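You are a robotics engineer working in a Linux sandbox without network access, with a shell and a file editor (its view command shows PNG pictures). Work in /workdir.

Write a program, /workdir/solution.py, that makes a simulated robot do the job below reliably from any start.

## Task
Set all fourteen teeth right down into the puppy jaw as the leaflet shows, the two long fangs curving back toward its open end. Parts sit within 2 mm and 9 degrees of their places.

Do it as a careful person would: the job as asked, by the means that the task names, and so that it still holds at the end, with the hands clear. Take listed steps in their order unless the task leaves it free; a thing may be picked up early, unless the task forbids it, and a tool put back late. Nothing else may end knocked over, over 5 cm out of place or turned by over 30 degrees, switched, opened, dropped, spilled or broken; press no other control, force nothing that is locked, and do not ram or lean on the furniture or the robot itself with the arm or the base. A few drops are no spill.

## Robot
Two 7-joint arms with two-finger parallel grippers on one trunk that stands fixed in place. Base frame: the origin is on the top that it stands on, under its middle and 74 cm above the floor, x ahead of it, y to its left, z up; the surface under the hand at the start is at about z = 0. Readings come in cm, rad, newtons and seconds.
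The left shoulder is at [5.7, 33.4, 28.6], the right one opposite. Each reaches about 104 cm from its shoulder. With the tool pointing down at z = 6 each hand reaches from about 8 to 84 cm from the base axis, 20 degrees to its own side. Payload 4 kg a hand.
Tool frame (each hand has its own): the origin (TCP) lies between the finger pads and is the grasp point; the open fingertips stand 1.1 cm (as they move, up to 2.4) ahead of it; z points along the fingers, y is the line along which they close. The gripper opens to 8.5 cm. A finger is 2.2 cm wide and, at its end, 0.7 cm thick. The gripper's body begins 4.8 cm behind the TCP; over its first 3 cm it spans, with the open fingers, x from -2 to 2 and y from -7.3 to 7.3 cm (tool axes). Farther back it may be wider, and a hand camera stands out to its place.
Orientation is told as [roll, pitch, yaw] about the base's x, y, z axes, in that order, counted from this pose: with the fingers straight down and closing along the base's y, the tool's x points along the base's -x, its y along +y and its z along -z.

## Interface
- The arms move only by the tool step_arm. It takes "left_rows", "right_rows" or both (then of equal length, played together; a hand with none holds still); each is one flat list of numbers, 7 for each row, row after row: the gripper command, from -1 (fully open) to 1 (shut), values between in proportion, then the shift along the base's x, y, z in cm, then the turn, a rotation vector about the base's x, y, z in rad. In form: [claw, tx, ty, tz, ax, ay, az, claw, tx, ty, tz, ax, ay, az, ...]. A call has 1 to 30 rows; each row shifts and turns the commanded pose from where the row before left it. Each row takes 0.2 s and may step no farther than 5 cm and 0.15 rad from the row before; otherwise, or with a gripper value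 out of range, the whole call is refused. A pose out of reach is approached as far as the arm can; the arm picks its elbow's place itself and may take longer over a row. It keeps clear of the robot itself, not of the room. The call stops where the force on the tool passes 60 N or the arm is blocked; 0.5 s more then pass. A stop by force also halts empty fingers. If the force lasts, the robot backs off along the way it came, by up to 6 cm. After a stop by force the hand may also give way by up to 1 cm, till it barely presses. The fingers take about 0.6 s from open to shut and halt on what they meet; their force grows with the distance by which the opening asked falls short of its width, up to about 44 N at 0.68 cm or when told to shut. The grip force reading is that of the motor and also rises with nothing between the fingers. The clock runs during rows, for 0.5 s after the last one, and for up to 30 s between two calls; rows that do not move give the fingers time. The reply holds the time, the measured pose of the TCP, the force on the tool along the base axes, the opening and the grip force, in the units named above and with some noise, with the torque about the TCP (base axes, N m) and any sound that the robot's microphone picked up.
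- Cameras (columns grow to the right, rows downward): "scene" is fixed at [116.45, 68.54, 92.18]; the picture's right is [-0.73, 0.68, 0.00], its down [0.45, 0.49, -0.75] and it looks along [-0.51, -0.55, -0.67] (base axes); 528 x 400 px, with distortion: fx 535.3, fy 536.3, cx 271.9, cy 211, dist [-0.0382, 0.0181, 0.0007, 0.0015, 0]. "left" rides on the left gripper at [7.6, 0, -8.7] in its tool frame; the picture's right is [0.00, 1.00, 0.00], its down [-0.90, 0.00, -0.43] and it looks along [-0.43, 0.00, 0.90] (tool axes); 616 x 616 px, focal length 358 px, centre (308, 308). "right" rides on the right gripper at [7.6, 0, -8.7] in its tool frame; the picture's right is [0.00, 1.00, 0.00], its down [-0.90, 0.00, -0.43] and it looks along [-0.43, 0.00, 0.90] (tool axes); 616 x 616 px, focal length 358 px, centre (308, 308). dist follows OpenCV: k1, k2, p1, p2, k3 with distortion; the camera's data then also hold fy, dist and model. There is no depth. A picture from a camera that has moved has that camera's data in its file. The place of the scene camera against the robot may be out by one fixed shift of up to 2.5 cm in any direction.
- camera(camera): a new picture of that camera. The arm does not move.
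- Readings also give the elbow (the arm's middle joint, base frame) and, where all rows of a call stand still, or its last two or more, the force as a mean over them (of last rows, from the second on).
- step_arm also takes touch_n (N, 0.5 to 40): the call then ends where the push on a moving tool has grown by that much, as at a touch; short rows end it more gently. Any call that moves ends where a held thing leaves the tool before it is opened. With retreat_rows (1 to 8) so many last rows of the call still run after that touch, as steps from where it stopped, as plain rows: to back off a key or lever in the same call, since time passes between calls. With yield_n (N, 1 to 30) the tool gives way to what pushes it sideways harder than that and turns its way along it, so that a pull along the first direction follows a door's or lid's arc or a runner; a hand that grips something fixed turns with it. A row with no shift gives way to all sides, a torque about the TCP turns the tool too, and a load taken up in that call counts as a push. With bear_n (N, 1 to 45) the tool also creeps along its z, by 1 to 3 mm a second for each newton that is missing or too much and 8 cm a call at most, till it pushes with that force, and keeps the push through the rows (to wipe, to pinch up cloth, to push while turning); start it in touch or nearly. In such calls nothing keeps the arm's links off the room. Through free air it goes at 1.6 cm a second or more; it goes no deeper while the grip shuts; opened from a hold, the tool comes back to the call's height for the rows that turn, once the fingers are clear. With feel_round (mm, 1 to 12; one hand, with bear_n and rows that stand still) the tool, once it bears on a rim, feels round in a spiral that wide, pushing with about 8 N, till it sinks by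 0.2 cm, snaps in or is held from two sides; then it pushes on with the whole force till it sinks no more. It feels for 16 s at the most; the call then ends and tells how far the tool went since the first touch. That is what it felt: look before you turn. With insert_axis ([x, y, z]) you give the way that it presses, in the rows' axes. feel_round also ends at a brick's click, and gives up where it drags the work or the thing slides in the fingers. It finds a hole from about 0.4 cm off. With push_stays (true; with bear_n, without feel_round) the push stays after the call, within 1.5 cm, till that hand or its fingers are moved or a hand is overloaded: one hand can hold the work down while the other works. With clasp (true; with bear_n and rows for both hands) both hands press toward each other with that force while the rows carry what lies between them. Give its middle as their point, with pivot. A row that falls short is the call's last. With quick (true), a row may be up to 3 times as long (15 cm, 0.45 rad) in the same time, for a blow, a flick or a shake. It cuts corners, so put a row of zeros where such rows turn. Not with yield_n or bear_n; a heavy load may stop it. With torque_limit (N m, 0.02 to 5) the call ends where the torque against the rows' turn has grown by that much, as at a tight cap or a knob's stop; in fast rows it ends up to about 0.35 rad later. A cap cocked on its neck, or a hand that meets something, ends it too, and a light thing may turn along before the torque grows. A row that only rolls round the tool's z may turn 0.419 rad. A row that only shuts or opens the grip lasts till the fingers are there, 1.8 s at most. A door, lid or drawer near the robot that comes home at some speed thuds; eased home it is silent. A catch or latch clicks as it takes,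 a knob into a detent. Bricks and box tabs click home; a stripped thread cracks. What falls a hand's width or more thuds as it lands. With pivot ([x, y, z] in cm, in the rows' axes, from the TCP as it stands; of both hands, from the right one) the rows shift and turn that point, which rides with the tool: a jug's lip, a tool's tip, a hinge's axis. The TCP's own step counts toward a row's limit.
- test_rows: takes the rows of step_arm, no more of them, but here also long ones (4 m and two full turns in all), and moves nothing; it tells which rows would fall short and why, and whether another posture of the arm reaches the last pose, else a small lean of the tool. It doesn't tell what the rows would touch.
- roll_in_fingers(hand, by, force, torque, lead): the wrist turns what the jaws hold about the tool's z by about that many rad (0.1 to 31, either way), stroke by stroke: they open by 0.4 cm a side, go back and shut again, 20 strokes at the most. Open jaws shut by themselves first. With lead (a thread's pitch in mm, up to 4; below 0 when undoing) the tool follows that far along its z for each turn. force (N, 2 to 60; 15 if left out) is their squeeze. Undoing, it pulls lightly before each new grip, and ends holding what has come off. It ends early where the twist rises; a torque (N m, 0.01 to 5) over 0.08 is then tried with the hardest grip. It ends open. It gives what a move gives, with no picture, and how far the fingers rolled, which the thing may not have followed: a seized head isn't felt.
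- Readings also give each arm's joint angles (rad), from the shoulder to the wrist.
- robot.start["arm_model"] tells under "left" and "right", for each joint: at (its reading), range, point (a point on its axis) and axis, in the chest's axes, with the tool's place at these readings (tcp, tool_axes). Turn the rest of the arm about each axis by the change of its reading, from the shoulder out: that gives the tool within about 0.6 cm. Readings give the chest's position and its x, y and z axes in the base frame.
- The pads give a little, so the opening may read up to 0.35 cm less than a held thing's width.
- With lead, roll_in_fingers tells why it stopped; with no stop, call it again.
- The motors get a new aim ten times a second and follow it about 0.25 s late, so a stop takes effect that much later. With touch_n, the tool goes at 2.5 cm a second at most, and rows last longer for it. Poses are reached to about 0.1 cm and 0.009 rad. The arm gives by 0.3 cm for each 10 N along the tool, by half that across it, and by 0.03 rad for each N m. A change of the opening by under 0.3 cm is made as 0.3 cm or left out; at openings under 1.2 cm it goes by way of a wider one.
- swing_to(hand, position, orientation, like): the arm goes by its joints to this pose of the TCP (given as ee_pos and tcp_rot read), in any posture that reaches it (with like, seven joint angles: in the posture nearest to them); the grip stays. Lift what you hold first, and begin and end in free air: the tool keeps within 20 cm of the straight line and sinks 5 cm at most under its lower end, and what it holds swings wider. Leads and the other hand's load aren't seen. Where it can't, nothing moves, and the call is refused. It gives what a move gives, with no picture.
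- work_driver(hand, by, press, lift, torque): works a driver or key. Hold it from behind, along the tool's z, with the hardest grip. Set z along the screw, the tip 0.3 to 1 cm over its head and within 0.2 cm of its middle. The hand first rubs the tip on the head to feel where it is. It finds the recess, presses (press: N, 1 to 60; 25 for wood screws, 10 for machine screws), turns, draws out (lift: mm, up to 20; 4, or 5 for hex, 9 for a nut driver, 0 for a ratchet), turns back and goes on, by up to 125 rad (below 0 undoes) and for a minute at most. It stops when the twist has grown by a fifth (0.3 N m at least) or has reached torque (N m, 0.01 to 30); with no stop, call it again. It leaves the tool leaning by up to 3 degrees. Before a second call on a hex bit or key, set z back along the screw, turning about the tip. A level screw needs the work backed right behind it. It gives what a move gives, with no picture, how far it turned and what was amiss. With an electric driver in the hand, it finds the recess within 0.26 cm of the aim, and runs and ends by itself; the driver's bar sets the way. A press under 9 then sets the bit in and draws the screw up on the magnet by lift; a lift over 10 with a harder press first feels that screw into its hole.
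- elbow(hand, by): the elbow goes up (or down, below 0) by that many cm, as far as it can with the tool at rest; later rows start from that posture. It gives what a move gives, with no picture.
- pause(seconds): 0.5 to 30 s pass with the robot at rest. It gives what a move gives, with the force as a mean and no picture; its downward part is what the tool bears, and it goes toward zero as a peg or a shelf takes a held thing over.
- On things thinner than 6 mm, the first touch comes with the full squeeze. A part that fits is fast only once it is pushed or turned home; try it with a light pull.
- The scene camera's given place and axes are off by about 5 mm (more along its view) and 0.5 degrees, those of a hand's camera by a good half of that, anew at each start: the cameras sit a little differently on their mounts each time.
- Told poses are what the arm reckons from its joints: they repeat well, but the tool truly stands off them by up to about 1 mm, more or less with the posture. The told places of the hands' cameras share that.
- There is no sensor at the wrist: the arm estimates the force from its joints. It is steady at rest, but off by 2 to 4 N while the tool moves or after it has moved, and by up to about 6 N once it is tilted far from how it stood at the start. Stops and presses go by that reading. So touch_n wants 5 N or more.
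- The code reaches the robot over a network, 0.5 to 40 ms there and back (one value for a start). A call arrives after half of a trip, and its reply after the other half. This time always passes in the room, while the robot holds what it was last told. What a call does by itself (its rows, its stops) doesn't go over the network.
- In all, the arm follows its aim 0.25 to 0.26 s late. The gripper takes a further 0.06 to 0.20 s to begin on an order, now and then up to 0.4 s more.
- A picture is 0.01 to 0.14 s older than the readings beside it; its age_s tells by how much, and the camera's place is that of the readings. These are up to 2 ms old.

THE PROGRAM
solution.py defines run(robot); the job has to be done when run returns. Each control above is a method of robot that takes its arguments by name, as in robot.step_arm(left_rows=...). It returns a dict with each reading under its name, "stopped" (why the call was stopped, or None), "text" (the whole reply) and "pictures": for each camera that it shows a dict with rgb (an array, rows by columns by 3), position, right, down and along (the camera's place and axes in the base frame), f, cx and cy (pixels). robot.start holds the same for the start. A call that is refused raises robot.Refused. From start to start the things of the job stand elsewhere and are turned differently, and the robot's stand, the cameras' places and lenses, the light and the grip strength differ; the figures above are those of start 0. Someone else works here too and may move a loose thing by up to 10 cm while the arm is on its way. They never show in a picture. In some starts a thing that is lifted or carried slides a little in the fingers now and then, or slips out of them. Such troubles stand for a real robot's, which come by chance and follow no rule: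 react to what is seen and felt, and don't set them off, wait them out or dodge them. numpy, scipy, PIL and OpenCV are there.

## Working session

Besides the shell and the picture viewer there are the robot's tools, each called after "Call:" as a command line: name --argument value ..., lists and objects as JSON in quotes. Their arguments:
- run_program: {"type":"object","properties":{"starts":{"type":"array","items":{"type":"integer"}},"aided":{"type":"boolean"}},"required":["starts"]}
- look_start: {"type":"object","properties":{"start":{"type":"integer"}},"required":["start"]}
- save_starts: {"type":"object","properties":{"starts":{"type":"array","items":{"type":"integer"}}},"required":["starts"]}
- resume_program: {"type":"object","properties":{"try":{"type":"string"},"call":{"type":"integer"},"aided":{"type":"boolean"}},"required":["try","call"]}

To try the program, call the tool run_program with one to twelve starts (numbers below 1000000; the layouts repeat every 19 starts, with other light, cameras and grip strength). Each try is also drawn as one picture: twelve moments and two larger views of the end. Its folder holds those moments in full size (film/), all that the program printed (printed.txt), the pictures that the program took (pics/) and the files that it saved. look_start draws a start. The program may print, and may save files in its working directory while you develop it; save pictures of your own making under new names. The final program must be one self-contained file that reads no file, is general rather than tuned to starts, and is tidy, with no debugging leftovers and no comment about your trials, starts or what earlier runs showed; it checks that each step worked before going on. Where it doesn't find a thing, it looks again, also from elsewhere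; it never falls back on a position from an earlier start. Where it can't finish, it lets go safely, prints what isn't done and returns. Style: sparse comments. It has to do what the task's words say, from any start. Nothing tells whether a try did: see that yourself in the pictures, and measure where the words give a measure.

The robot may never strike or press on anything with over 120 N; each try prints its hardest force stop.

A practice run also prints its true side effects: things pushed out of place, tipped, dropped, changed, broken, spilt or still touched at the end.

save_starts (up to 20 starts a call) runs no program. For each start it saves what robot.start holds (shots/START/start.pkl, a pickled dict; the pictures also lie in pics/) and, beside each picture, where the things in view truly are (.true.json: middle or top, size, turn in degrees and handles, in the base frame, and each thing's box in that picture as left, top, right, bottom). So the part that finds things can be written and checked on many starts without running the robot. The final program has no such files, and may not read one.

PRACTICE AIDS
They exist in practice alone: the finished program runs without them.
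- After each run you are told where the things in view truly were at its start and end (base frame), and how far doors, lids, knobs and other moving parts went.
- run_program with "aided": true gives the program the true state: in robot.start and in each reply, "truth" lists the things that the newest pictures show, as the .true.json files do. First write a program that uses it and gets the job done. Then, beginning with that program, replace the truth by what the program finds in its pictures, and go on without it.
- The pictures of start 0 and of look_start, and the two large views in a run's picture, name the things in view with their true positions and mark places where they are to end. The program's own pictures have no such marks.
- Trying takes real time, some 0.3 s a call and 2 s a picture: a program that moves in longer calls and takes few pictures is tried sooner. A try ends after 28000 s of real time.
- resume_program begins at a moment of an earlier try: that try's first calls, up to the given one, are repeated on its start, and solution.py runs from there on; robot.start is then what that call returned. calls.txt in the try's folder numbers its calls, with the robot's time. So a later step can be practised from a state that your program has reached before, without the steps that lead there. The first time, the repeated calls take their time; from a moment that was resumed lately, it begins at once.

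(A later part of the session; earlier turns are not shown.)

```bash
cd /workdir && cat src/b_vision.py
```

```text
# ---------------------------------------------------------------- pictures


class Camera:
    """Keeps a camera's error on its mount, and evens out its colour cast by the table top."""

    TABLE = np.array([1.09, 1.0, 0.84])

    def __init__(self):
        self.mount = np.eye(4)
        self.tints = []

    def view(self, picture, tool=None, opening=OPEN):
        pixels = picture["rgb"][::4, ::4, :3].reshape(-1, 3) + 1.0
        plain = pixels[pixels[:, 0] < 1.35 * pixels[:, 1]]
        bright = np.median(plain[plain[:, 1] >= np.percentile(plain[:, 1], 62)], axis=0)
        self.tints.append(bright / bright[1])
        gains = self.TABLE / np.median(self.tints[:9], axis=0)
        return View(picture, gains, self.mount, tool, opening)


class View:
    """A picture with its camera; tool and opening are given for a hand's camera."""

    def __init__(self, picture, gains, mount, tool, opening):
        self.rgb = np.ascontiguousarray(picture["rgb"][..., :3] * gains, np.float32)
        axes = np.stack([picture["right"], picture["down"], picture["along"]], axis=1)
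        self.told = frame(picture["position"], Rotation.from_matrix(axes).as_rotvec())
        self.pose = self.told @ mount
        self.focal = np.array([picture["f"], picture.get("fy", picture["f"])])
        self.centre = np.array([picture["cx"], picture["cy"]]) - 0.5
        self.dist = picture.get("dist")
        self.tool, self.opening = tool, opening
        self.size = np.array(self.rgb.shape[1::-1])
        self.root_maps = {}

    @property
    def eye(self):
        return self.pose[:3, 3]

    def project(self, points):
        local = (points - self.eye) @ self.pose[:3, :3]
        xy = local[..., :2] / np.maximum(local[..., 2:], 0.5)
        if self.dist is not None:
            r2 = np.minimum((xy ** 2).sum(-1, keepdims=True), 1.0)
            xy = xy * (1 + self.dist[0] * r2 + self.dist[1] * r2 ** 2)
        return self.centre + self.focal * xy

    def on_level(self, pixel, z):
        ray = self.pose[:3, :3] @ np.append((pixel - self.centre) / self.focal, 1)
        return self.eye + ray * (z - self.eye[2]) / min(ray[2], -1e-3)

    def shows(self, points, margin=3):
        """Which points are in the picture and not behind the camera's own hand."""
        pixels = self.project(points)
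        shown = ((pixels > margin) & (pixels < self.size - 1 - margin)).all(-1)
        if self.tool is not None:
            back = inverse(self.tool)
            eye = apply(back, self.eye)
            rays = apply(back, points) - eye
            rays[abs(rays) < 1e-6] = 1e-6
            for low, high in hand_boxes(self.opening)[2:] + np.array([[-0.1, 0, -0.1], [0.1, 0, 0.1]]):
                a, b = (low - eye) / rays, (high - eye) / rays
                enter, leave = np.minimum(a, b).max(-1), np.maximum(a, b).min(-1)
                shown &= (enter > leave) | (enter > 1)
        return shown

    @cached_property
    def gradients(self):
        smooth = cv2.GaussianBlur(np.sqrt(self.rgb + 8), (0, 0), 0.8)
        return np.gradient(smooth, axis=1), np.gradient(smooth, axis=0)

    @cached_property
    def hsv(self):
        return cv2.cvtColor(cv2.GaussianBlur(self.rgb, (0, 0), 0.8), cv2.COLOR_RGB2HSV)

    @cached_property
    def ivory(self):
        smooth = cv2.GaussianBlur(self.rgb, (0, 0), 0.8) + 4
        red, green, blue = np.moveaxis(smooth, -1, 0)
        return (ramp(red / blue, 0.9, 1.0) * ramp(red / green, 1.4, 1.25)
                * ramp(self.hsv[..., 1], 0.55, 0.42) * ramp(green, 40, 80))

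    @cached_property
    def pink(self):
        red, green, blue = np.moveaxis(self.rgb, -1, 0)
        return ramp(red - green - 1.5 * np.maximum(green - blue, 0), 8, 60) * ramp(red, 70, 130)

    @cached_property
    def slate(self):
        red, green, blue = np.moveaxis(cv2.GaussianBlur(self.rgb, (0, 0), 1.0) + 4, -1, 0)
        return (ramp(blue / red, 0.86, 0.98) * ramp(blue / red, 1.9, 1.6) * ramp(green / red, 1.55, 1.35)
                * ramp(green, 200, 165))

    def root_colour(self, kind):
        if kind not in self.root_maps:
            hue, saturation, value = np.moveaxis(self.hsv, -1, 0)
            middle, spread, vivid = kind.colour
            off = abs((hue - middle + 180) % 360 - 180)
            self.root_maps[kind] = (ramp(off, spread, 0.55 * spread) * ramp(saturation, vivid, vivid + 0.13)
                                    * ramp(value, 15, 35))
        return self.root_maps[kind]


def sample(image, pixels, how=cv2.INTER_LINEAR):
    pixels = np.asarray(pixels, np.float32)
    return cv2.remap(image, pixels[..., 0], pixels[..., 1], how, borderMode=cv2.BORDER_REPLICATE)


def peak_offset(before, at, after):
    return 0.5 * (before - after) / np.minimum(before - 2 * at + after, -1e-6)


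def paint(view, kind, pose, mask, corner=(0, 0), parts=slice(None)):
    for part in kind.parts[parts]:
        pixels = np.clip(view.project(apply(pose, part)) - corner, -2000, 2000)
        cv2.fillConvexPoly(mask, cv2.convexHull(np.round(pixels * 16).astype(np.int32)), 1, shift=4)
    return mask


def covered_by(view, teeth):
    mask = np.zeros(view.rgb.shape[:2], np.uint8)
    for tooth in teeth:
        paint(view, tooth.kind, tooth.pose, mask, parts=slice(int(tooth.sunk), None))
    return cv2.dilate(mask, np.ones((5, 5), np.uint8))


# ---------------------------------------------------------------- fitting poses


@dataclass
class Marks:
    """Points of a thing, each seen on a line through a pixel."""
    view: View
    points: np.ndarray
    pixels: np.ndarray
    normals: np.ndarray
    spread: float

    def misses(self, pose):
        return ((self.view.project(apply(pose, self.points)) - self.pixels) * self.normals).sum(-1)


def solve_pose(prior, play, about, marks, start=None):
    """The pose that fits the marks; play is its spread about prior, in the axes of about."""
    play = np.array(play, float)
    local = inverse(about) @ prior

    def pose_at(x):
        return about @ frame(x[:3] * play[:3], x[3:] * play[3:]) @ local

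    def misses(x):
        pose = pose_at(x)
        return np.concatenate([m.misses(pose) for m in marks])

    x = np.zeros(6)
    if start is not None:
        step = inverse(about) @ start @ inverse(local)
        x = np.r_[step[:3, 3], turn_between(np.eye(4), step)] / play
    spread = np.concatenate([np.full(len(m.points), m.spread) for m in marks])
    for tolerance in (3.0, 1.5, 0.8, 0.6, 0.6):
        miss = misses(x)
        slope = np.stack([(misses(x + d) - miss) / 1e-3 for d in np.eye(6) * 1e-3], axis=1)
        weighted = slope.T / (spread ** 2 * (1 + (miss / tolerance) ** 2))
        x = x - np.linalg.solve(weighted @ slope + np.eye(6), weighted @ miss + x)
    return pose_at(x)


def outline(view, tooth, covered=None, spacing=1.5):
    """The tooth's visible outline: its points, pixels, outward normals, and which are of the root."""
    kind = tooth.kind
    from_above = apply(inverse(tooth.pose), view.eye)[2] > kind.depth
    hulls = []
    for index in range(int(tooth.sunk), len(kind.parts)):
        pixels = view.project(apply(tooth.pose, kind.parts[index]))
        order = cv2.convexHull(pixels.astype(np.float32), returnPoints=False)[:, 0]
        corners = pixels[order]
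        sides = np.roll(corners, -1, axis=0) - corners
        lengths = np.maximum(np.linalg.norm(sides, axis=1), 1e-6)
        normals = sides[:, ::-1] * (1, -1) / lengths[:, None]
        hulls.append((index, kind.parts[index][order], corners, normals, lengths))
    rows = []
    for index, points, corners, normals, lengths in hulls:
        along = np.r_[0, np.cumsum(lengths)]
        at = np.arange(0.5, min(along[-1], 900), spacing)
        side = np.searchsorted(along, at) - 1
        part = ((at - along[side]) / lengths[side])[:, None]
        points = points[side] * (1 - part) + np.roll(points, -1, axis=0)[side] * part
        pixels = view.project(apply(tooth.pose, points))
        keep = np.ones(len(at), bool)
        for other, _, other_corners, other_normals, _ in hulls:
            in_front = other == 0 if from_above else index == 0
            if other != index and not in_front:
                outside = (pixels @ other_normals.T - (other_corners * other_normals).sum(1)).max(1)
                keep &= outside > (-0.1 if index and other else 0.8)
        rows.append(np.c_[points, pixels, normals[side], np.full(len(at), index == 0)][keep])
    rows = np.vstack(rows)
    keep = view.shows(apply(tooth.pose, rows[:, :3]), margin=8)
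    if covered is not None and len(rows):
        keep &= sample(covered, rows[None, :, 3:5], cv2.INTER_NEAREST)[0] == 0
    rows = rows[keep]
    return rows[:, :3], rows[:, 3:5], rows[:, 5:7], rows[:, 7] > 0


def edge_strength(view, pixels, normals):
    across, down = (sample(g, pixels) for g in view.gradients)
    return np.linalg.norm(across * normals[:, None, :1] + down * normals[:, None, 1:], axis=-1)


def colour_inside(view, kind, pixels, normals, of_root):
    inside = pixels - 2.2 * normals[:, None]
    return np.where(of_root[:, None], sample(view.root_colour(kind), inside), sample(view.ivory, inside))


def edge_merit(view, kind, pixels, normals, of_root):
    edge = edge_strength(view, pixels, normals)
    return edge / (edge + 0.3) * (0.3 + 0.7 * colour_inside(view, kind, pixels, normals, of_root))


def outline_marks(view, tooth, reach, covered=None):
    """Marks on the edges within reach pixels of the outline, and the outline's length."""
    points, pixels, normals, of_root = outline(view, tooth, covered)
    if not len(points):
        return Marks(view, points, pixels, normals, 1.0), 0
    steps = np.arange(-reach - 1.5, reach + 1.51, 0.25)
    line = pixels[:, None] + steps[:, None] * normals[:, None]
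    profile = sample(view.rgb, line, cv2.INTER_CUBIC)
    edge = np.linalg.norm(profile[:, 6:] - profile[:, :-6], axis=-1)
    steps, line = steps[3:-3], line[:, 3:-3]
    peaks = (edge[:, 1:-1] >= edge[:, :-2]) & (edge[:, 1:-1] > edge[:, 2:]) & (edge[:, 1:-1] > 10)
    merit = (np.sqrt(edge) * np.exp(-0.5 * (steps / reach) ** 2)
             * (0.3 + colour_inside(view, tooth.kind, line, normals, of_root)))[:, 1:-1] * peaks
    row, best = np.arange(len(points)), merit.argmax(1) + 1
    offset = steps[best] + 0.25 * peak_offset(*(edge[row, best + i] for i in (-1, 0, 1)))
    found = peaks.any(1)
    return Marks(view, points[found], (pixels + offset[:, None] * normals)[found], normals[found], 1.0), len(row)


def agreement(view, tooth, covered=None):
    """The share of the outline that lies on an edge; None where too little of it shows."""
    marks, length = outline_marks(view, tooth, 2, covered)
    return (abs(marks.misses(tooth.pose)) < 0.9).sum() / length if length >= 15 else None


def slid_to_fit(view, tooth, radius):
    """The tooth, slid on its level by up to radius pixels to where its outline fits best."""
    _, pixels, normals, of_root = outline(view, tooth, spacing=3)
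    if len(pixels) < 8:
        return tooth
    steps = np.linspace(-radius, radius, 2 * int(np.ceil(radius / 1.5)) + 1)
    shifts = np.array(list(product(steps, steps)))
    merit = edge_merit(view, tooth.kind, pixels[:, None] + shifts, normals, of_root).mean(0)
    middle = tooth.middle
    there = view.on_level(view.project(middle) + shifts[merit.argmax()], middle[2])
    return Tooth(tooth.kind, shifted(tooth.pose, there - middle), tooth.sunk)


def fit_tooth(views, tooth, play, about=None, prior=None, reaches=(3, 2, 1.5)):
    prior = tooth.pose if prior is None else prior
    about = frame(tooth.middle) if about is None else about
    for reach in reaches:
        marks = [outline_marks(view, tooth, reach)[0] for view in views]
        tooth = Tooth(tooth.kind, solve_pose(prior, play, about, marks, tooth.pose), tooth.sunk)
    return tooth


def find_held(view, tooth, knocked):
    """Fit a held tooth: carried it slides down in the fingers, knocked it also shifts and tips."""
    closing = view.tool[:3, 1]
    about = level(*apply(view.tool, (0, 0, 1.8)), np.arctan2(closing[1], closing[0]) - np.pi / 2)
    if knocked:
        along, down, tips, play = np.linspace(-0.6, 0.6, 21), (0,), range(-10, 11, 2), (0.3, 0.05, 0.1)
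    else:
        along, down, tips, play = (0,), np.linspace(-0.3, 1.2, 16), (-3, 0, 3), (0.06, 0.25, 0.03)
    slides = np.array(list(product(along, (-0.07, 0, 0.07), np.negative(down))))
    shifts = slides @ about[:3, :3].T
    guesses = []
    for degrees in tips:
        tipped = about @ frame(turn=Y * np.radians(degrees)) @ inverse(about) @ tooth.pose
        points, _, normals, of_root = outline(view, Tooth(tooth.kind, tipped, False), spacing=3)
        if len(points) >= 8:
            pixels = view.project(apply(tipped, points)[:, None] + shifts)
            merit = np.average(edge_merit(view, tooth.kind, pixels, normals, of_root), axis=0, weights=1 + of_root)
            merit -= 0.03 * np.linalg.norm(slides, axis=1) + 0.002 * abs(degrees)
            guesses.append((merit.max(), shifted(tipped, shifts[merit.argmax()])))
    fits = [fit_tooth([view], Tooth(tooth.kind, pose, False), (play[0], 0.1, play[1], 0.02, play[2], 0.012),
                      about, tooth.pose, reaches=(2, 1.5))
            for _, pose in sorted(guesses, key=lambda guess: -guess[0])[:3]]
    return max(fits, key=lambda fit: agreement(view, fit) or 0, default=tooth)


def likeness(views, tooth):
    """What speaks for a loose tooth: the colours of its root and crown, and edges along its outline."""
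    total = 0.0
    for view in views:
        pixels = view.project(tooth.points)
        low = np.clip(pixels.min(0) - 1, 0, view.size - 2).astype(int)
        high = np.clip(pixels.max(0) + 2, low + 1, view.size).astype(int)
        window = np.s_[low[1]:high[1], low[0]:high[0]]
        root, crown = (paint(view, tooth.kind, tooth.pose, np.zeros((high - low)[::-1], np.uint8), low, parts) > 0
                       for parts in (slice(1), slice(1, None)))
        if apply(inverse(tooth.pose), view.eye)[2] > tooth.kind.depth:
            root &= ~crown
        colour = ((2 * view.root_colour(tooth.kind)[window] - 1)[root].sum()
                  + (view.ivory[window] - 1)[crown & ~root].sum())
        _, pixels, normals, _ = outline(view, tooth, spacing=3)
        edge = edge_strength(view, pixels[:, None], normals) if len(pixels) else np.zeros(0)
        scale = view.focal[0] / norm(tooth.middle - view.eye)
        total += colour / scale ** 2 + 1.5 * (edge / (edge + 0.25) - 0.45).sum() / scale
    return total / len(views)


def root_blobs(view, kind, covered):
    """The middles of the patches of a root's colour, with their areas."""
    mask = ((view.root_colour(kind) > 0.5) & (covered == 0)).astype(np.uint8)
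    mask = cv2.morphologyEx(mask, cv2.MORPH_OPEN, np.ones((4, 4), np.uint8))
    _, _, stats, middles = cv2.connectedComponentsWithStats(mask)
    return [(middle, s[4]) for middle, s in zip(middles[1:], stats[1:]) if s[4] < 3000]


def find_fallen(views, kind, near):
    """A tooth in any pose, whose root is within a few centimetres of near; None if there is none."""
    steps = np.arange(-2.6, 2.61, 0.2)
    places = near + np.array(list(product(steps, repeat=3)))
    places = places[places[:, 2] > 0.2].reshape(-1, 1, 3)
    blurred = [cv2.GaussianBlur(view.root_colour(kind), (0, 0), 7) for view in views]
    merit = np.prod([sample(image, view.project(places)) + 0.02 for image, view in zip(blurred, views)], axis=0)
    root = places[merit.argmax(), 0]
    guesses = []
    for tilt, yaws in ((0, 1), (25, 8), (55, 16), (80, 24), (100, 24), (125, 16)):
        for yaw, roll in product(np.arange(yaws) / yaws, np.arange(4 if kind.two_way else 8) / 8):
            turn = Rotation.from_euler("ZYZ", (2 * np.pi * yaw, np.radians(tilt), 2 * np.pi * roll)).as_rotvec()
            tooth = Tooth(kind, frame(root, turn) @ frame((0, 0, -0.45 * kind.depth)), False)
            guesses.append((likeness(views, tooth), tooth))
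    fits = []
    for _, tooth in sorted(guesses, key=lambda guess: -guess[0])[:14]:
        for reaches in ((6, 4), (3, 2, 1.5)):
            tooth = fit_tooth(views, tooth, (0.3, 0.3, 0.3, 0.2, 0.2, 0.2), reaches=reaches)
        fits.append((likeness(views, tooth), tooth))
    merit, tooth = max(fits, key=lambda fit: fit[0])
    share = np.mean([agreement(view, tooth) or 0 for view in views])
    DBG("  fallen", kind.name, tooth.middle, tooth.pose[2, :3], merit, share)
    return tooth if share > 0.55 and merit > 1.0 else None


# ---------------------------------------------------------------- jaw and trays


def plan_grid(half_x, half_y, cell):
    nx, ny = int(half_x / cell), int(half_y / cell)
    return np.stack(np.meshgrid(np.arange(-nx, nx + 1), np.arange(-ny, ny + 1)), -1) * cell


def match_plan(views, feature, z, stencil, middle, radius, cell, yaws, away_from=()):
    """Lay a stencil (a function of x, y) on the pictures' plan at height z: best pose and its merit."""
    grid = plan_grid(radius + 17, radius + 17, cell) + middle[:2]
    points = np.dstack([grid, np.full(grid.shape[:2], z)])
    total, count = np.zeros((2, *grid.shape[:2]), np.float32)
    for view in views:
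        shown = view.shows(points)
        total += shown * (2 * sample(getattr(view, feature), view.project(points)) - 1)
        count += shown
    plan = total / np.maximum(count, 1)
    local = plan_grid(17, 17, cell)
    edge = len(local) // 2
    places = grid[edge:-edge, edge:-edge]
    allowed = np.ones(places.shape[:2], bool)
    for pose in away_from:
        allowed &= np.linalg.norm(places - pose[:2, 3], axis=-1) > 16
    best, best_merit = None, -np.inf
    for yaw in yaws:
        weights = stencil(local @ level(0, 0, 0, yaw)[:2, :2]).astype(np.float32)
        weights /= 2 * np.where(weights > 0, weights[weights > 0].sum(), -weights[weights < 0].sum())
        merit = np.where(allowed, cv2.matchTemplate(plan, weights, cv2.TM_CCORR), -1)
        if merit.max() > best_merit:
            best_merit = float(merit.max())
            best = level(*places[np.unravel_index(merit.argmax(), merit.shape)], z, yaw)
    return best, best_merit


def draw_gum():
    gum = np.zeros((360, 360), np.uint8)
    cv2.fillPoly(gum, [np.round((GUM + 18) * 160).astype(np.int32)], 1, shift=4)
    x, y = np.meshgrid(np.arange(360) / 10 - 18, np.arange(360) / 10 - 18)
    outside = cv2.distanceTransform(1 - gum, cv2.DIST_L2, 5) / 10
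    tongue = (x / 3.2) ** 2 + ((y - 1.8) / 8) ** 2 < 1
    weights = gum - 1.0 * ((outside > 0.2) & (outside < 2.5) & ~tongue)
    for socket in SOCKETS:
        half_x, half_y, _ = socket.kind.root
        weights[(abs(x - socket.x) < half_x + RIM) & (abs(y - socket.y) < half_y + RIM)] = -2
    return gum, weights.astype(np.float32)


GUM_PLAN, GUM_WEIGHTS = draw_gum()


def jaw_height(points):
    """The height of the jaw's surface over the table, at points in its frame."""
    xy = points[:, :2]
    tongue = 1 - (xy[:, 0] / 3.2) ** 2 - ((xy[:, 1] - 1.8) / 8) ** 2
    height = PLATE_TOP * (abs(xy) < PLATE).all(1) + TONGUE_HEIGHT * np.sqrt(np.maximum(tongue, 0))
    return np.where(sample(GUM_PLAN, (xy[None] + 18) * 10)[0] > 0, GUM_TOP, height)


def gum_stencil(xy):
    return sample(GUM_WEIGHTS, (xy + 18) * 10)


def jaw_stencil(xy):
    radius = np.hypot(xy[..., 0] / 8.5, xy[..., 1] / 10.5)
    return 1.0 * (radius < 1) - ((radius > 1.3) & (radius < 1.6))


def tray_stencil(xy):
    outside = (abs(xy) - TRAY).max(-1)
    return ramp(-outside, 0, 0.4) - ramp(outside, 0, 0.4) * (outside < 2)


WORK_MIDDLE = np.array([50.0, 0.0])


def spot_jaw(views):
    pose, merit = match_plan(views, "pink", 3.0, jaw_stencil, WORK_MIDDLE, 55, 0.6,
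                             np.radians(np.arange(0, 180, 20)))
    return pose if merit > 0.4 else None


def spot_tray(views, away_from, middle=WORK_MIDDLE, radius=65):
    pose, merit = match_plan(views, "slate", 1.5, tray_stencil, middle, radius, 0.6,
                             np.radians(np.arange(0, 180, 6)), away_from)
    if merit < 0.42:
        return None
    return match_plan(views, "slate", 1.5, tray_stencil, pose[:2, 3], 1.5, 0.2,
                      heading(pose) + np.radians(np.arange(-5, 5.1, 1)))[0]


def outline_jaw(view, near, radius):
    """The jaw's pose from the shape of its gum, to a few millimetres."""
    pose, merit = match_plan([view], "pink", GUM_TOP, gum_stencil, near, radius, 0.3,
                             np.radians(np.arange(0, 360, 5)))
    pose, merit = match_plan([view], "pink", GUM_TOP, gum_stencil, pose[:2, 3], 1, 0.12,
                             heading(pose) + np.radians(np.arange(-4, 4.1, 0.8)))
    return pose if merit > 0.3 else None


def rims_shown(view, jaw, sockets, covered):
    shown = []
    for socket in sockets:
        border = apply(jaw, section(0, *np.add(socket.kind.root[:2], RIM + 0.07), 8) + socket.mouth)
        hidden = sample(covered, view.project(border)[None], cv2.INTER_NEAREST).any()
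        if view.shows(border, margin=8).all() and not hidden:
            shown.append(socket)
    return shown


def rim_marks(view, jaw, sockets, reach):
    """Marks on the middles of the open sockets, found by the two edges of their rims."""
    cell, found = 0.02, []
    for socket in sockets:
        half = np.array(socket.kind.root[:2]) + 0.017
        local = plan_grid(*(half + RIM + 0.12), cell)
        steps = int(reach / cell)
        grid = plan_grid(*(local[-1, -1] + (steps + 0.5) * cell), cell)
        points = apply(jaw, np.dstack([grid, np.zeros(grid.shape[:2])]) + socket.mouth)
        patch = cv2.GaussianBlur(sample(view.rgb, view.project(points), cv2.INTER_CUBIC), (0, 0), 1)
        merit = 0
        for axis in (0, 1):
            edge = np.sqrt(np.linalg.norm(np.gradient(patch, axis=1 - axis), axis=2))
            lines = sum(np.exp(-0.5 * ((abs(local[..., axis]) - half[axis] - out) / 0.03) ** 2)
                        * (abs(local[..., 1 - axis]) < half[1 - axis] + out) for out in (0, RIM))
            merit = merit + cv2.matchTemplate(edge, (lines / lines.sum()).astype(np.float32), cv2.TM_CCORR)
        i, j = np.unravel_index(merit.argmax(), merit.shape)
        if min(i, j) > 0 and max(i, j) < 2 * steps and merit[i, j] > 3.0:
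            shift = np.array([j + peak_offset(*merit[i, j - 1:j + 2]) - steps,
                              i + peak_offset(*merit[i - 1:i + 2, j]) - steps, 0]) * cell
            found.append(np.r_[socket.mouth, view.project(apply(jaw, socket.mouth + shift))])
    found = np.repeat(np.reshape(found, (-1, 5)), 2, axis=0)
    return Marks(view, found[:, :3], found[:, 3:], np.tile(np.eye(2), (len(found) // 2, 1)), 0.15)


def fit_mount(marks, jaw):
    """The camera's error on its mount and the jaw's pose, from rims seen from several sides."""
    def unpack(x):
        return (frame(x[:3] * 0.3, x[3:6] * 0.005),
                level(*(jaw[:2, 3] + x[6:8] * 3), GUM_TOP + x[8] * 0.04, heading(jaw) + x[9] * 0.3))

    def misses(x):
        mount, pose = unpack(x)
        for m, sway in zip(marks, x[10:].reshape(-1, 6)):
            m.view.pose = shifted(m.view.told @ mount @ frame(turn=sway[3:] * 4e-4), sway[:3] * 0.02)
        return np.concatenate([m.misses(pose) / m.spread for m in marks] + [x])

    fit = least_squares(misses, np.zeros(10 + 6 * len(marks)), loss="soft_l1", f_scale=2.0, max_nfev=40)
    seen = misses(fit.x)[:-len(fit.x)]
    sound = np.mean(abs(seen) < 3) > 0.8 and abs(fit.x).max() < 5
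    return unpack(fit.x) if sound else None


# ---------------------------------------------------------------- teeth on a tray


def crown_blobs(view, tray):
    """The bright blobs on a tray: a picture of their labels, and their middles."""
    area = np.zeros(view.rgb.shape[:2], np.uint8)
    corners = view.project(apply(tray, rectangle(0.3, TRAY[0] - 1.2, TRAY[1] - 1.2)))
    cv2.fillConvexPoly(area, np.clip(corners, -3000, 3000).astype(np.int32), 1)
    smooth = np.log(cv2.GaussianBlur(view.rgb, (0, 0), 0.8) + 8)
    warmth = 2.0 * smooth[..., 0] - 1.3 * smooth[..., 2]
    ground = cv2.medianBlur(np.clip(warmth * 50, 0, 255).astype(np.uint8), 75) / 50
    ground = np.minimum(ground, np.median(warmth[area > 0]) + 0.15) if area.any() else ground
    bright = (warmth - ground > 0.34) & (view.ivory > 0.2) & (area > 0)
    bright = cv2.morphologyEx(bright.astype(np.uint8), cv2.MORPH_OPEN, np.ones((3, 3), np.uint8))
    count, labels, stats, middles = cv2.connectedComponentsWithStats(bright)
    return np.where(area > 0, labels, -1), [m for m, s in zip(middles[1:], stats[1:]) if s[4] > 50]


def overlap(view, labels, tooth):
    """How well the crown's shape covers the blob under it."""
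    mask = paint(view, tooth.kind, tooth.pose, np.zeros(labels.shape, np.uint8), parts=slice(1, None))
    mask = (mask > 0) & (labels >= 0)
    under = labels[mask]
    if not under.any():
        return 0.0
    blob = labels == np.bincount(under[under > 0]).argmax()
    return (blob & mask).sum() / (blob | mask).sum()


STANDING_PLAY = (0.5, 0.5, 0.03, 0.01, 0.01, 0.02)


def teeth_on_tray(views, tray):
    """Tell each standing tooth by the kind and turn whose outline fits best in all views."""
    blobs = [crown_blobs(view, tray) for view in views]
    teeth = []
    for view, (_, middles) in zip(views, blobs):
        for pixel in middles:
            if covered_by(view, teeth)[int(pixel[1]), int(pixel[0])]:
                continue
            guesses = []
            for kind, flip in product(KINDS, (0, np.pi)):
                if flip and kind.two_way:
                    continue
                x, y, _ = view.on_level(pixel, TRAY_FLOOR + 0.6 * kind.depth + 0.4 * kind.top)
                tooth = Tooth(kind, level(x, y, TRAY_FLOOR, heading(tray) + flip))
                tooth = slid_to_fit(view, tooth, 9)
                tooth = fit_tooth(views, tooth, STANDING_PLAY, reaches=(4, 2))
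                shares = [(share + overlap(v, labels, tooth)) / 2 for v, (labels, _) in zip(views, blobs)
                          if (share := agreement(v, tooth)) is not None]
                guesses.append((np.mean(shares) if shares else 0, tooth))
            share, tooth = max(guesses, key=lambda guess: guess[0])
            DBG("tray", tooth.kind.name, tooth.pose[:2, 3], sorted([round(g[0], 2) for g in guesses])[::-1][:3])
            if share > 0.65 and all(gap(tooth.pose, other.pose) > 2 for other in teeth):
                teeth.append(tooth)
    return teeth
```

```bash
cd /workdir && cat src/c_arm.py src/d_bench.py
```

```text
# ---------------------------------------------------------------- the arms

HAND = hand_points(2.0)
CAMERA_AT = np.array([7.6, 0, -8.7])
CAMERA_ALONG = np.array([-0.432, 0, 0.902])


class Trouble(Exception):
    """A step did not work."""


def split(pose):
    """A tool pose as x, y, z, its lean about x and y, and its yaw."""
    axis = np.cross(-Z, pose[:3, 2])
    lean = axis * np.arctan2(norm(axis), -pose[2, 2]) / max(norm(axis), 1e-9)
    return np.r_[pose[:3, 3], lean[:2], heading(frame(turn=-lean) @ pose @ DOWN)]


def join(state):
    return frame(state[:3], (state[3], state[4], 0)) @ frame(turn=(0, 0, state[5])) @ DOWN


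def at_height(pose, z):
    return shifted(pose, Z * (z - pose[2, 3]))


class Arm:
    HIGH = 35.0   # above the leaflet

    def __init__(self, robot, readings, name):
        self.robot, self.readings, self.name = robot, readings, name
        self.camera = Camera()
        self.camera.view(robot.start["pictures"][name])
        self.calibrated = False
        self.parked = False
        self.asked = OPEN
        self.load = None   # the held tooth, in the tool's frame
        model = robot.start["arm_model"][name]
        points = np.array(model["point"]) + robot.start["chest position"]
        self.shoulder = np.r_[points[0, :2], points[1, 2]]
        self.hand_length = norm(np.subtract(model["tcp"], model["point"][5]))
        self.length = norm(points[3] - points[1]) + norm(points[5] - points[3])
        self.roll_sign = np.sign(model["axis"][6][2])
        self.free_yaw = split(self.pose)[5] - self.roll - self.bearing(self.pose)

    def reading(self, what):
        return np.array(self.readings[f"{self.name}_{what}"], float)

    @property
    def pose(self):
        turn = Rotation.from_euler("xyz", self.reading("tcp_rot")).as_rotvec()
        return frame(self.reading("ee_pos"), turn) @ DOWN

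    @property
    def opening(self):
        return float(self.reading("gripper_width"))

    @property
    def roll(self):
        return self.roll_sign * self.reading("joint angles")[6]

    def wrist(self, pose):
        return apply(pose, (0, 0, -self.hand_length)) - self.shoulder

    def bearing(self, pose):
        wrist = self.wrist(pose)
        return np.arctan2(wrist[1], wrist[0])

    def wind(self, pose):
        """About how far the last joint stands from its middle at this pose."""
        return wrap(split(pose)[5] - self.free_yaw - self.bearing(pose))

    def reaches(self, pose):
        wrist = self.wrist(pose)
        return norm(wrist) < self.length - 1.2 and norm(wrist[:2]) > 26 and abs(self.wind(pose)) < 2.75

    def strain(self, pose):
        return 0.3 * self.wind(pose) ** 2 + max(norm(self.wrist(pose)) - 62, 0) / 5

    def state(self, pose, roll=0.0):
        state = split(pose)
        middle = self.free_yaw + self.bearing(pose) + roll
        state[5] = middle + wrap(state[5] - middle)
        return state

    def rows(self, goals, pace=4.5, rows_a_leg=None):
        claw = 1 - 2 * self.asked / OPEN
        rows, state = [], self.state(self.pose, self.roll)
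        for goal in goals:
            change = self.state(goal) - state
            count = max(norm(change[:3]) / pace, (norm(change[3:5]) + abs(change[5])) / 0.14, 0.01)
            count = rows_a_leg or int(np.ceil(count))
            shares = np.ones(count) if rows_a_leg or pace < 1 else np.r_[0.4, np.ones(count), 0.3]
            for share in shares / shares.sum():
                before, state = state, state + change * share
                rows.append([claw, *(state - before)[:3], *turn_between(join(before), join(state))])
        return rows

    def play(self, rows, **options):
        for first in range(0, len(rows), 30):
            flat = [float(value) for row in rows[first:first + 30] for value in row]
            self.readings.update(self.robot.step_arm(**{f"{self.name}_rows": flat}, **options))
            if self.readings["stopped"]:
                return self.readings["stopped"]
        return None

    def can_follow(self, goals):
        rows = self.rows(goals, rows_a_leg=min(3, 30 // len(goals)))
        try:
            reply = self.robot.test_rows(**{f"{self.name}_rows": [float(v) for row in rows for v in row]})
        except self.robot.Refused as e:
            DBG("test refused", e)
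            return False
        DBG(None if "short" not in reply["text"] else reply["text"])
        return "short" not in reply["text"]

    def move(self, *goals, pace=4.5, **options):
        stopped = self.play(self.rows(goals, pace), **options)
        if stopped or norm(self.pose[:3, 3] - goals[-1][:3, 3]) > 0.8:
            raise Trouble(f"the {self.name} arm did not get there: {stopped or 'out of reach'}")

    def nudge(self, shift, turn=(0, 0, 0), count=1, **options):
        return self.play([[1 - 2 * self.asked / OPEN, *np.r_[shift, turn] / count]] * count, **options)

    def settle(self, goal):
        """Average out the joints' scatter."""
        for share in (1 / 2, 1 / 3):
            self.nudge((goal - self.pose)[:3, 3] * share, turn_between(self.pose, goal) * share)

    def sink(self, depth, force, pace):
        """Straight down until the push has grown by force; tells whether it did."""
        return bool(self.nudge(-Z * depth, count=max(1, int(np.ceil(depth / pace))), touch_n=force))

    def bear(self, force):
        self.nudge(np.zeros(3), count=6, bear_n=force, insert_axis=[0, 0, -1])

    def grip(self, opening):
        self.asked = opening
        self.play([[1 - 2 * opening / OPEN, 0, 0, 0, 0, 0, 0]] * 2)

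    def gate(self, pose):
        """A pose above the leaflet's height, as nearly over this one as the arm gets."""
        state = split(pose)
        state[2:5] = self.HIGH, 0, 0
        out = state[:2] - self.shoulder[:2]
        state[:2] = self.shoulder[:2] + out * np.clip(norm(out), 26, 56) / norm(out)
        return join(state)

    def hang(self, poses):
        """How far the hand and its load reach below the TCP in these poses."""
        points = np.vstack([HAND] + ([self.load.points] if self.load else []))
        return max(-(points @ pose[2, :3]).min() for pose in poses)

    def route(self, goal, floor):
        """Up, across with everything above floor, and down; from the parking place by way of the gate."""
        here = self.gate(goal) if self.parked else self.pose
        over = floor + self.hang(map(join, np.linspace(self.state(here), self.state(goal), 5)))
        return [at_height(here, max(over, here[2, 3])), at_height(goal, max(over, goal[2, 3])), goal]

    def travel(self, goal, floor):
        legs, last = [], self.pose
        for pose in self.route(goal, floor):
            if norm(pose - last) > 0.1:
                legs.append(pose)
                last = pose
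        self.parked = False
        self.move(*legs or [goal])

    def park(self):
        if self.parked:
            return
        here = self.pose
        state = self.state(here, self.roll)
        state[:5] = *(self.shoulder[:2] + (30, 19 * np.sign(self.shoulder[1]))), self.HIGH, 0, 0
        state[5] -= self.wind(join(state)) - np.clip(self.roll, -1.8, 1.8)
        self.move(at_height(here, max(here[2, 3], 11 + self.hang([here]))), self.gate(here), join(state))
        self.parked = True

    def look(self):
        picture = self.robot.camera(camera=self.name)["pictures"][self.name]
        return self.camera.view(picture, self.pose, self.opening)

    def yaw_at(self, target, wind):
        out = target - self.shoulder
        return self.free_yaw + np.arctan2(out[1], out[0]) + wind

    def viewpoints(self, target, distance, yaw):
        """Poses whose camera looks at the target, upright first and then leaning ever farther out."""
        out = np.append(target[:2] - self.shoulder[:2], 0)
        for lean in np.radians((0, 10, -10, 20, 30)):
            pose = frame(turn=np.cross(out, Z) / norm(out) * lean) @ level(0, 0, 0, yaw) @ DOWN
            pose[:3, 3] = target - apply(pose, CAMERA_AT + distance * CAMERA_ALONG)
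            if self.reaches(pose) and pose[2, 3] > 12:
                yield pose


# ---------------------------------------------------------------- what stands where


class Bench:
    """Finds the jaw, the trays and the teeth, and keeps track of them."""

    def __init__(self, robot):
        self.robot = robot
        readings = dict(robot.start)
        self.arms = [Arm(robot, readings, name) for name in ("left", "right")]
        self.scene = Camera()
        self.jaw = None
        self.trays = []
        self.loose = []
        self.filled = {}   # socket: the half turn of its tooth

    @property
    def seated(self):
        return [Tooth(socket.kind, self.jaw @ socket.seat @ flip) for socket, flip in self.filled.items()]

    @property
    def empty(self):
        return [socket for socket in SOCKETS if socket not in self.filled]

    @property
    def missing(self):
        """The kinds of which fewer are known than needed."""
        return [kind for kind in KINDS if sum(socket.kind is kind for socket in self.empty)
                > sum(tooth.kind is kind for tooth in self.loose)]

    @property
    def floor(self):
        """The height above which the hands are free to move."""
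        return 10.4 if any(socket.kind is FANG for socket in self.filled) else 8.8

    def ground(self, points):
        height = jaw_height(apply(inverse(self.jaw), points))
        for tray in self.trays:
            height = np.maximum(height, TRAY_TOP * (beyond(tray, TRAY, points) < 0))
        return height

    def outside(self, point):
        """How far a point is from the jaw and the trays, out where unknown things stand."""
        return max(0, min(beyond(pose, TRAY, point) for pose in [self.jaw] + self.trays))

    def use(self, arm):
        for other in self.arms:
            if other is not arm:
                other.park()

    def arms_for(self, point):
        arms = [arm for arm in self.arms if arm.calibrated]
        return sorted(arms, key=lambda arm: abs(norm(point[:2] - arm.shoulder[:2]) - 45) + 8 * arm.parked)

    def look_at(self, arm, target, distance, yaws):
        self.use(arm)
        for yaw in yaws:
            for pose in arm.viewpoints(target, distance, yaw):
                if arm.can_follow(arm.route(pose, 11)):
                    arm.travel(pose, 11)
                    return arm.look()
        return None

    def look_round(self, arm, target, distance, winds):
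        """Pictures of a place from several sides."""
        arm.asked = arm.asked and OPEN
        views = []
        for wind in sorted(winds, reverse=bool(arm.roll > 0)):
            yaws = arm.yaw_at(target, wind * np.array([1, 0.7]))
            views.append(self.look_at(arm, target, distance + 5 * (len(views) % 2), yaws))
        return [view for view in views if view]

    def overviews(self):
        """The scene camera's picture, and then ever more from the hands, high over the table."""
        self.use(None)
        views = [self.scene.view(self.robot.camera(camera="scene")["pictures"]["scene"])]
        yield views
        for arm in self.arms:
            for sideways in (15, -28):
                goal = level(*(arm.shoulder[:2] + (42, sideways * np.sign(arm.shoulder[1]))), arm.HIGH, 0)
                arm.move(goal @ level(0, 0, 0, arm.yaw_at(goal[:3, 3], 0)) @ DOWN)
                views.append(arm.look())
            arm.parked = False
            arm.park()
            yield views[1:]

    # ---- the jaw

    def calibrate(self, arm):
        """Fit the hand camera's mount to the rims, seen from four sides."""
        marks = []
        for view in self.look_round(arm, np.append(self.jaw[:2, 3], GUM_TOP), 22, (-1.9, -0.65, 0.65, 1.9)):
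            jaw = outline_jaw(view, self.jaw[:2, 3], 13)
            if jaw is not None:
                self.jaw = jaw
                marks.append(rim_marks(view, jaw, rims_shown(view, jaw, self.empty, covered_by(view, self.seated)), 0.4))
        marks = [m for m in marks if len(m.points) >= 8]
        fit = fit_mount(marks, self.jaw) if len(marks) >= 3 else None
        DBG("calibrate", arm.name, [len(m.points) // 2 for m in marks], fit and (fit[0][:3, 3], turn_between(np.eye(4), fit[0]) * 100, fit[1][:3, 3], np.degrees(heading(fit[1]))))
        if fit is None:
            raise Trouble("the jaw's rims could not be measured")
        arm.camera.mount, self.jaw = fit
        arm.calibrated = True

    def measure_jaw(self, view, held=()):
        """Correct the jaw's pose by its rims and teeth; tells whether they are where they should be."""
        seated = self.seated
        shown = rims_shown(view, self.jaw, self.empty, covered_by(view, [*seated, *held]))
        rims = rim_marks(view, self.jaw, shown, 0.35)
        edges = []
        for tooth in seated:
            edge, length = outline_marks(view, tooth, 3, covered_by(view, [t for t in (*seated, *held) if t is not tooth]))
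            edge.points, edge.spread = apply(inverse(self.jaw) @ tooth.pose, edge.points), 2.0
            edges += [(edge, length)] * (length >= 25)
        marks = [rims] + [edge for edge, _ in edges]
        about = frame(apply(self.jaw, np.vstack([m.points for m in marks] + [np.zeros(3)]).mean(0)))
        jaw = solve_pose(level(*self.jaw[:2, 3], GUM_TOP, heading(self.jaw)),
                         (0.3, 0.3, 0.05, 0.001, 0.001, 0.01), about, marks)
        fitting = ((abs(rims.misses(jaw)).reshape(-1, 2).max(1) < 1).sum()
                   + sum((abs(edge.misses(jaw)) < 0.9).sum() > 0.55 * length for edge, length in edges))
        DBG("  jaw", fitting, "of", len(shown), "+", len(edges), jaw[:3, 3], np.degrees(heading(jaw)))
        if fitting < max(2, 0.55 * (len(shown) + len(edges))):
            return False
        self.jaw = jaw
        return True

    def find_jaw(self, arm):
        """Find the jaw anew, near where it last was."""
        for wind in (0, 1.5, -1.5):
            target = np.append(self.jaw[:2, 3], GUM_TOP)
            view = self.look_at(arm, target, 28, arm.yaw_at(target, np.array([wind, wind + 0.6, wind - 0.6])))
            jaw = view and outline_jaw(view, target, 14)
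            if jaw is not None:
                self.jaw = jaw
                if self.measure_jaw(view):
                    return
        raise Trouble("the jaw is not where it was")

    # ---- the teeth

    def survey(self, tray, turns):
        """Find the teeth that stand in a tray's holes; gives the tray's pose, or None."""
        views = []
        for arm in self.arms_for(tray[:3, 3]):
            arm.asked = OPEN
            for turn in turns:
                yaws = sorted(heading(tray) + turn + np.array([0, np.pi]),
                              key=lambda yaw: abs(arm.wind(level(*tray[:3, 3], yaw) @ DOWN)))
                views += filter(None, [self.look_at(arm, tray[:3, 3], 29, yaws)])
            if len(views) >= 2:
                break
        tray = spot_tray(views, [self.jaw], tray[:2, 3], 12) if views else None
        if tray is not None:
            self.loose = [t for t in self.loose if beyond(tray, TRAY, t.middle) > 0] + teeth_on_tray(views, tray)
        return tray

    def take_stock(self):
        """Find everything afresh."""
        for views in self.overviews():
            jaw, trays = spot_jaw(views), []
            while jaw is not None and len(trays) < 2 and (tray := spot_tray(views, [jaw] + trays)) is not None:
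                trays.append(tray)
            if len(trays) == 2:
                break
        if jaw is None:
            raise Trouble("the jaw is not to be seen")
        self.jaw = jaw
        arms = [arm for arm in self.arms if norm(jaw[:2, 3] - arm.shoulder[:2]) < 68]
        if not arms:
            raise Trouble("the jaw is out of reach")
        if all(arm.calibrated for arm in arms) or self.filled:
            self.find_jaw(self.arms_for(jaw[:3, 3])[0])
        for arm in arms:
            if not arm.calibrated and len(self.empty) >= 6:
                self.calibrate(arm)
        self.loose = []
        self.trays = [found for tray in trays if (found := self.survey(tray, (np.pi / 4, -np.pi / 4))) is not None]
        if self.missing:
            self.search([pose[:3, 3] for pose in [self.jaw] + self.trays])
        if self.missing:
            fallen = [tooth for tooth in self.loose if not tooth.sunk]
            self.trays = [found for tray in trays if (found := self.survey(tray, (0, np.pi / 2))) is not None]
            self.loose = fallen + [tooth for tooth in self.loose if tooth.sunk]

    def examine(self, kind, near):
        for arm in self.arms_for(near):
            views = self.look_round(arm, near, 19, (-1.7, 0, 1.7))
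            if len(views) >= 2:
                tooth = find_fallen(views, kind, near)
                if tooth and all(norm(tooth.middle - other.middle) > 0.8 for other in self.loose + self.seated):
                    self.loose.append(tooth)
                return

    def suspects(self, view):
        """Places with the colour of a missing tooth's root, the likeliest first."""
        covered = covered_by(view, [Tooth(t.kind, t.pose, False) for t in self.loose + self.seated])
        found = []
        for kind in self.missing:
            for pixel, area in root_blobs(view, kind, covered):
                ray = np.array([view.on_level(pixel, z) for z in np.arange(5.2, 0.4, -0.2)])
                point = ray[np.argmax(ray[:, 2] < self.ground(ray) + 0.7)]
                area *= (norm(point - view.eye) / view.focal[0]) ** 2
                if 0.3 < area < 9 and self.outside(point) < 30:
                    found.append((min(area, 1.5) - self.outside(point) / 15, kind, point))
        return [suspect[1:] for suspect in sorted(found, key=lambda suspect: -suspect[0])]

    def search(self, places):
        """Look round these places for teeth that have fallen."""
        examined = []
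        for wind, place in product((0.3, -2.2), places):
            for arm in self.arms_for(place)[:1]:
                for view in self.look_round(arm, np.append(place[:2], 2.0), 33, [wind]):
                    for kind, point in self.suspects(view)[:3]:
                        DBG("  suspect", kind.name, point)
                        if kind in self.missing and all(norm(point - other) > 2 for other in examined):
                            examined.append(point)
                            self.examine(kind, point)
            if not self.missing:
                return
```

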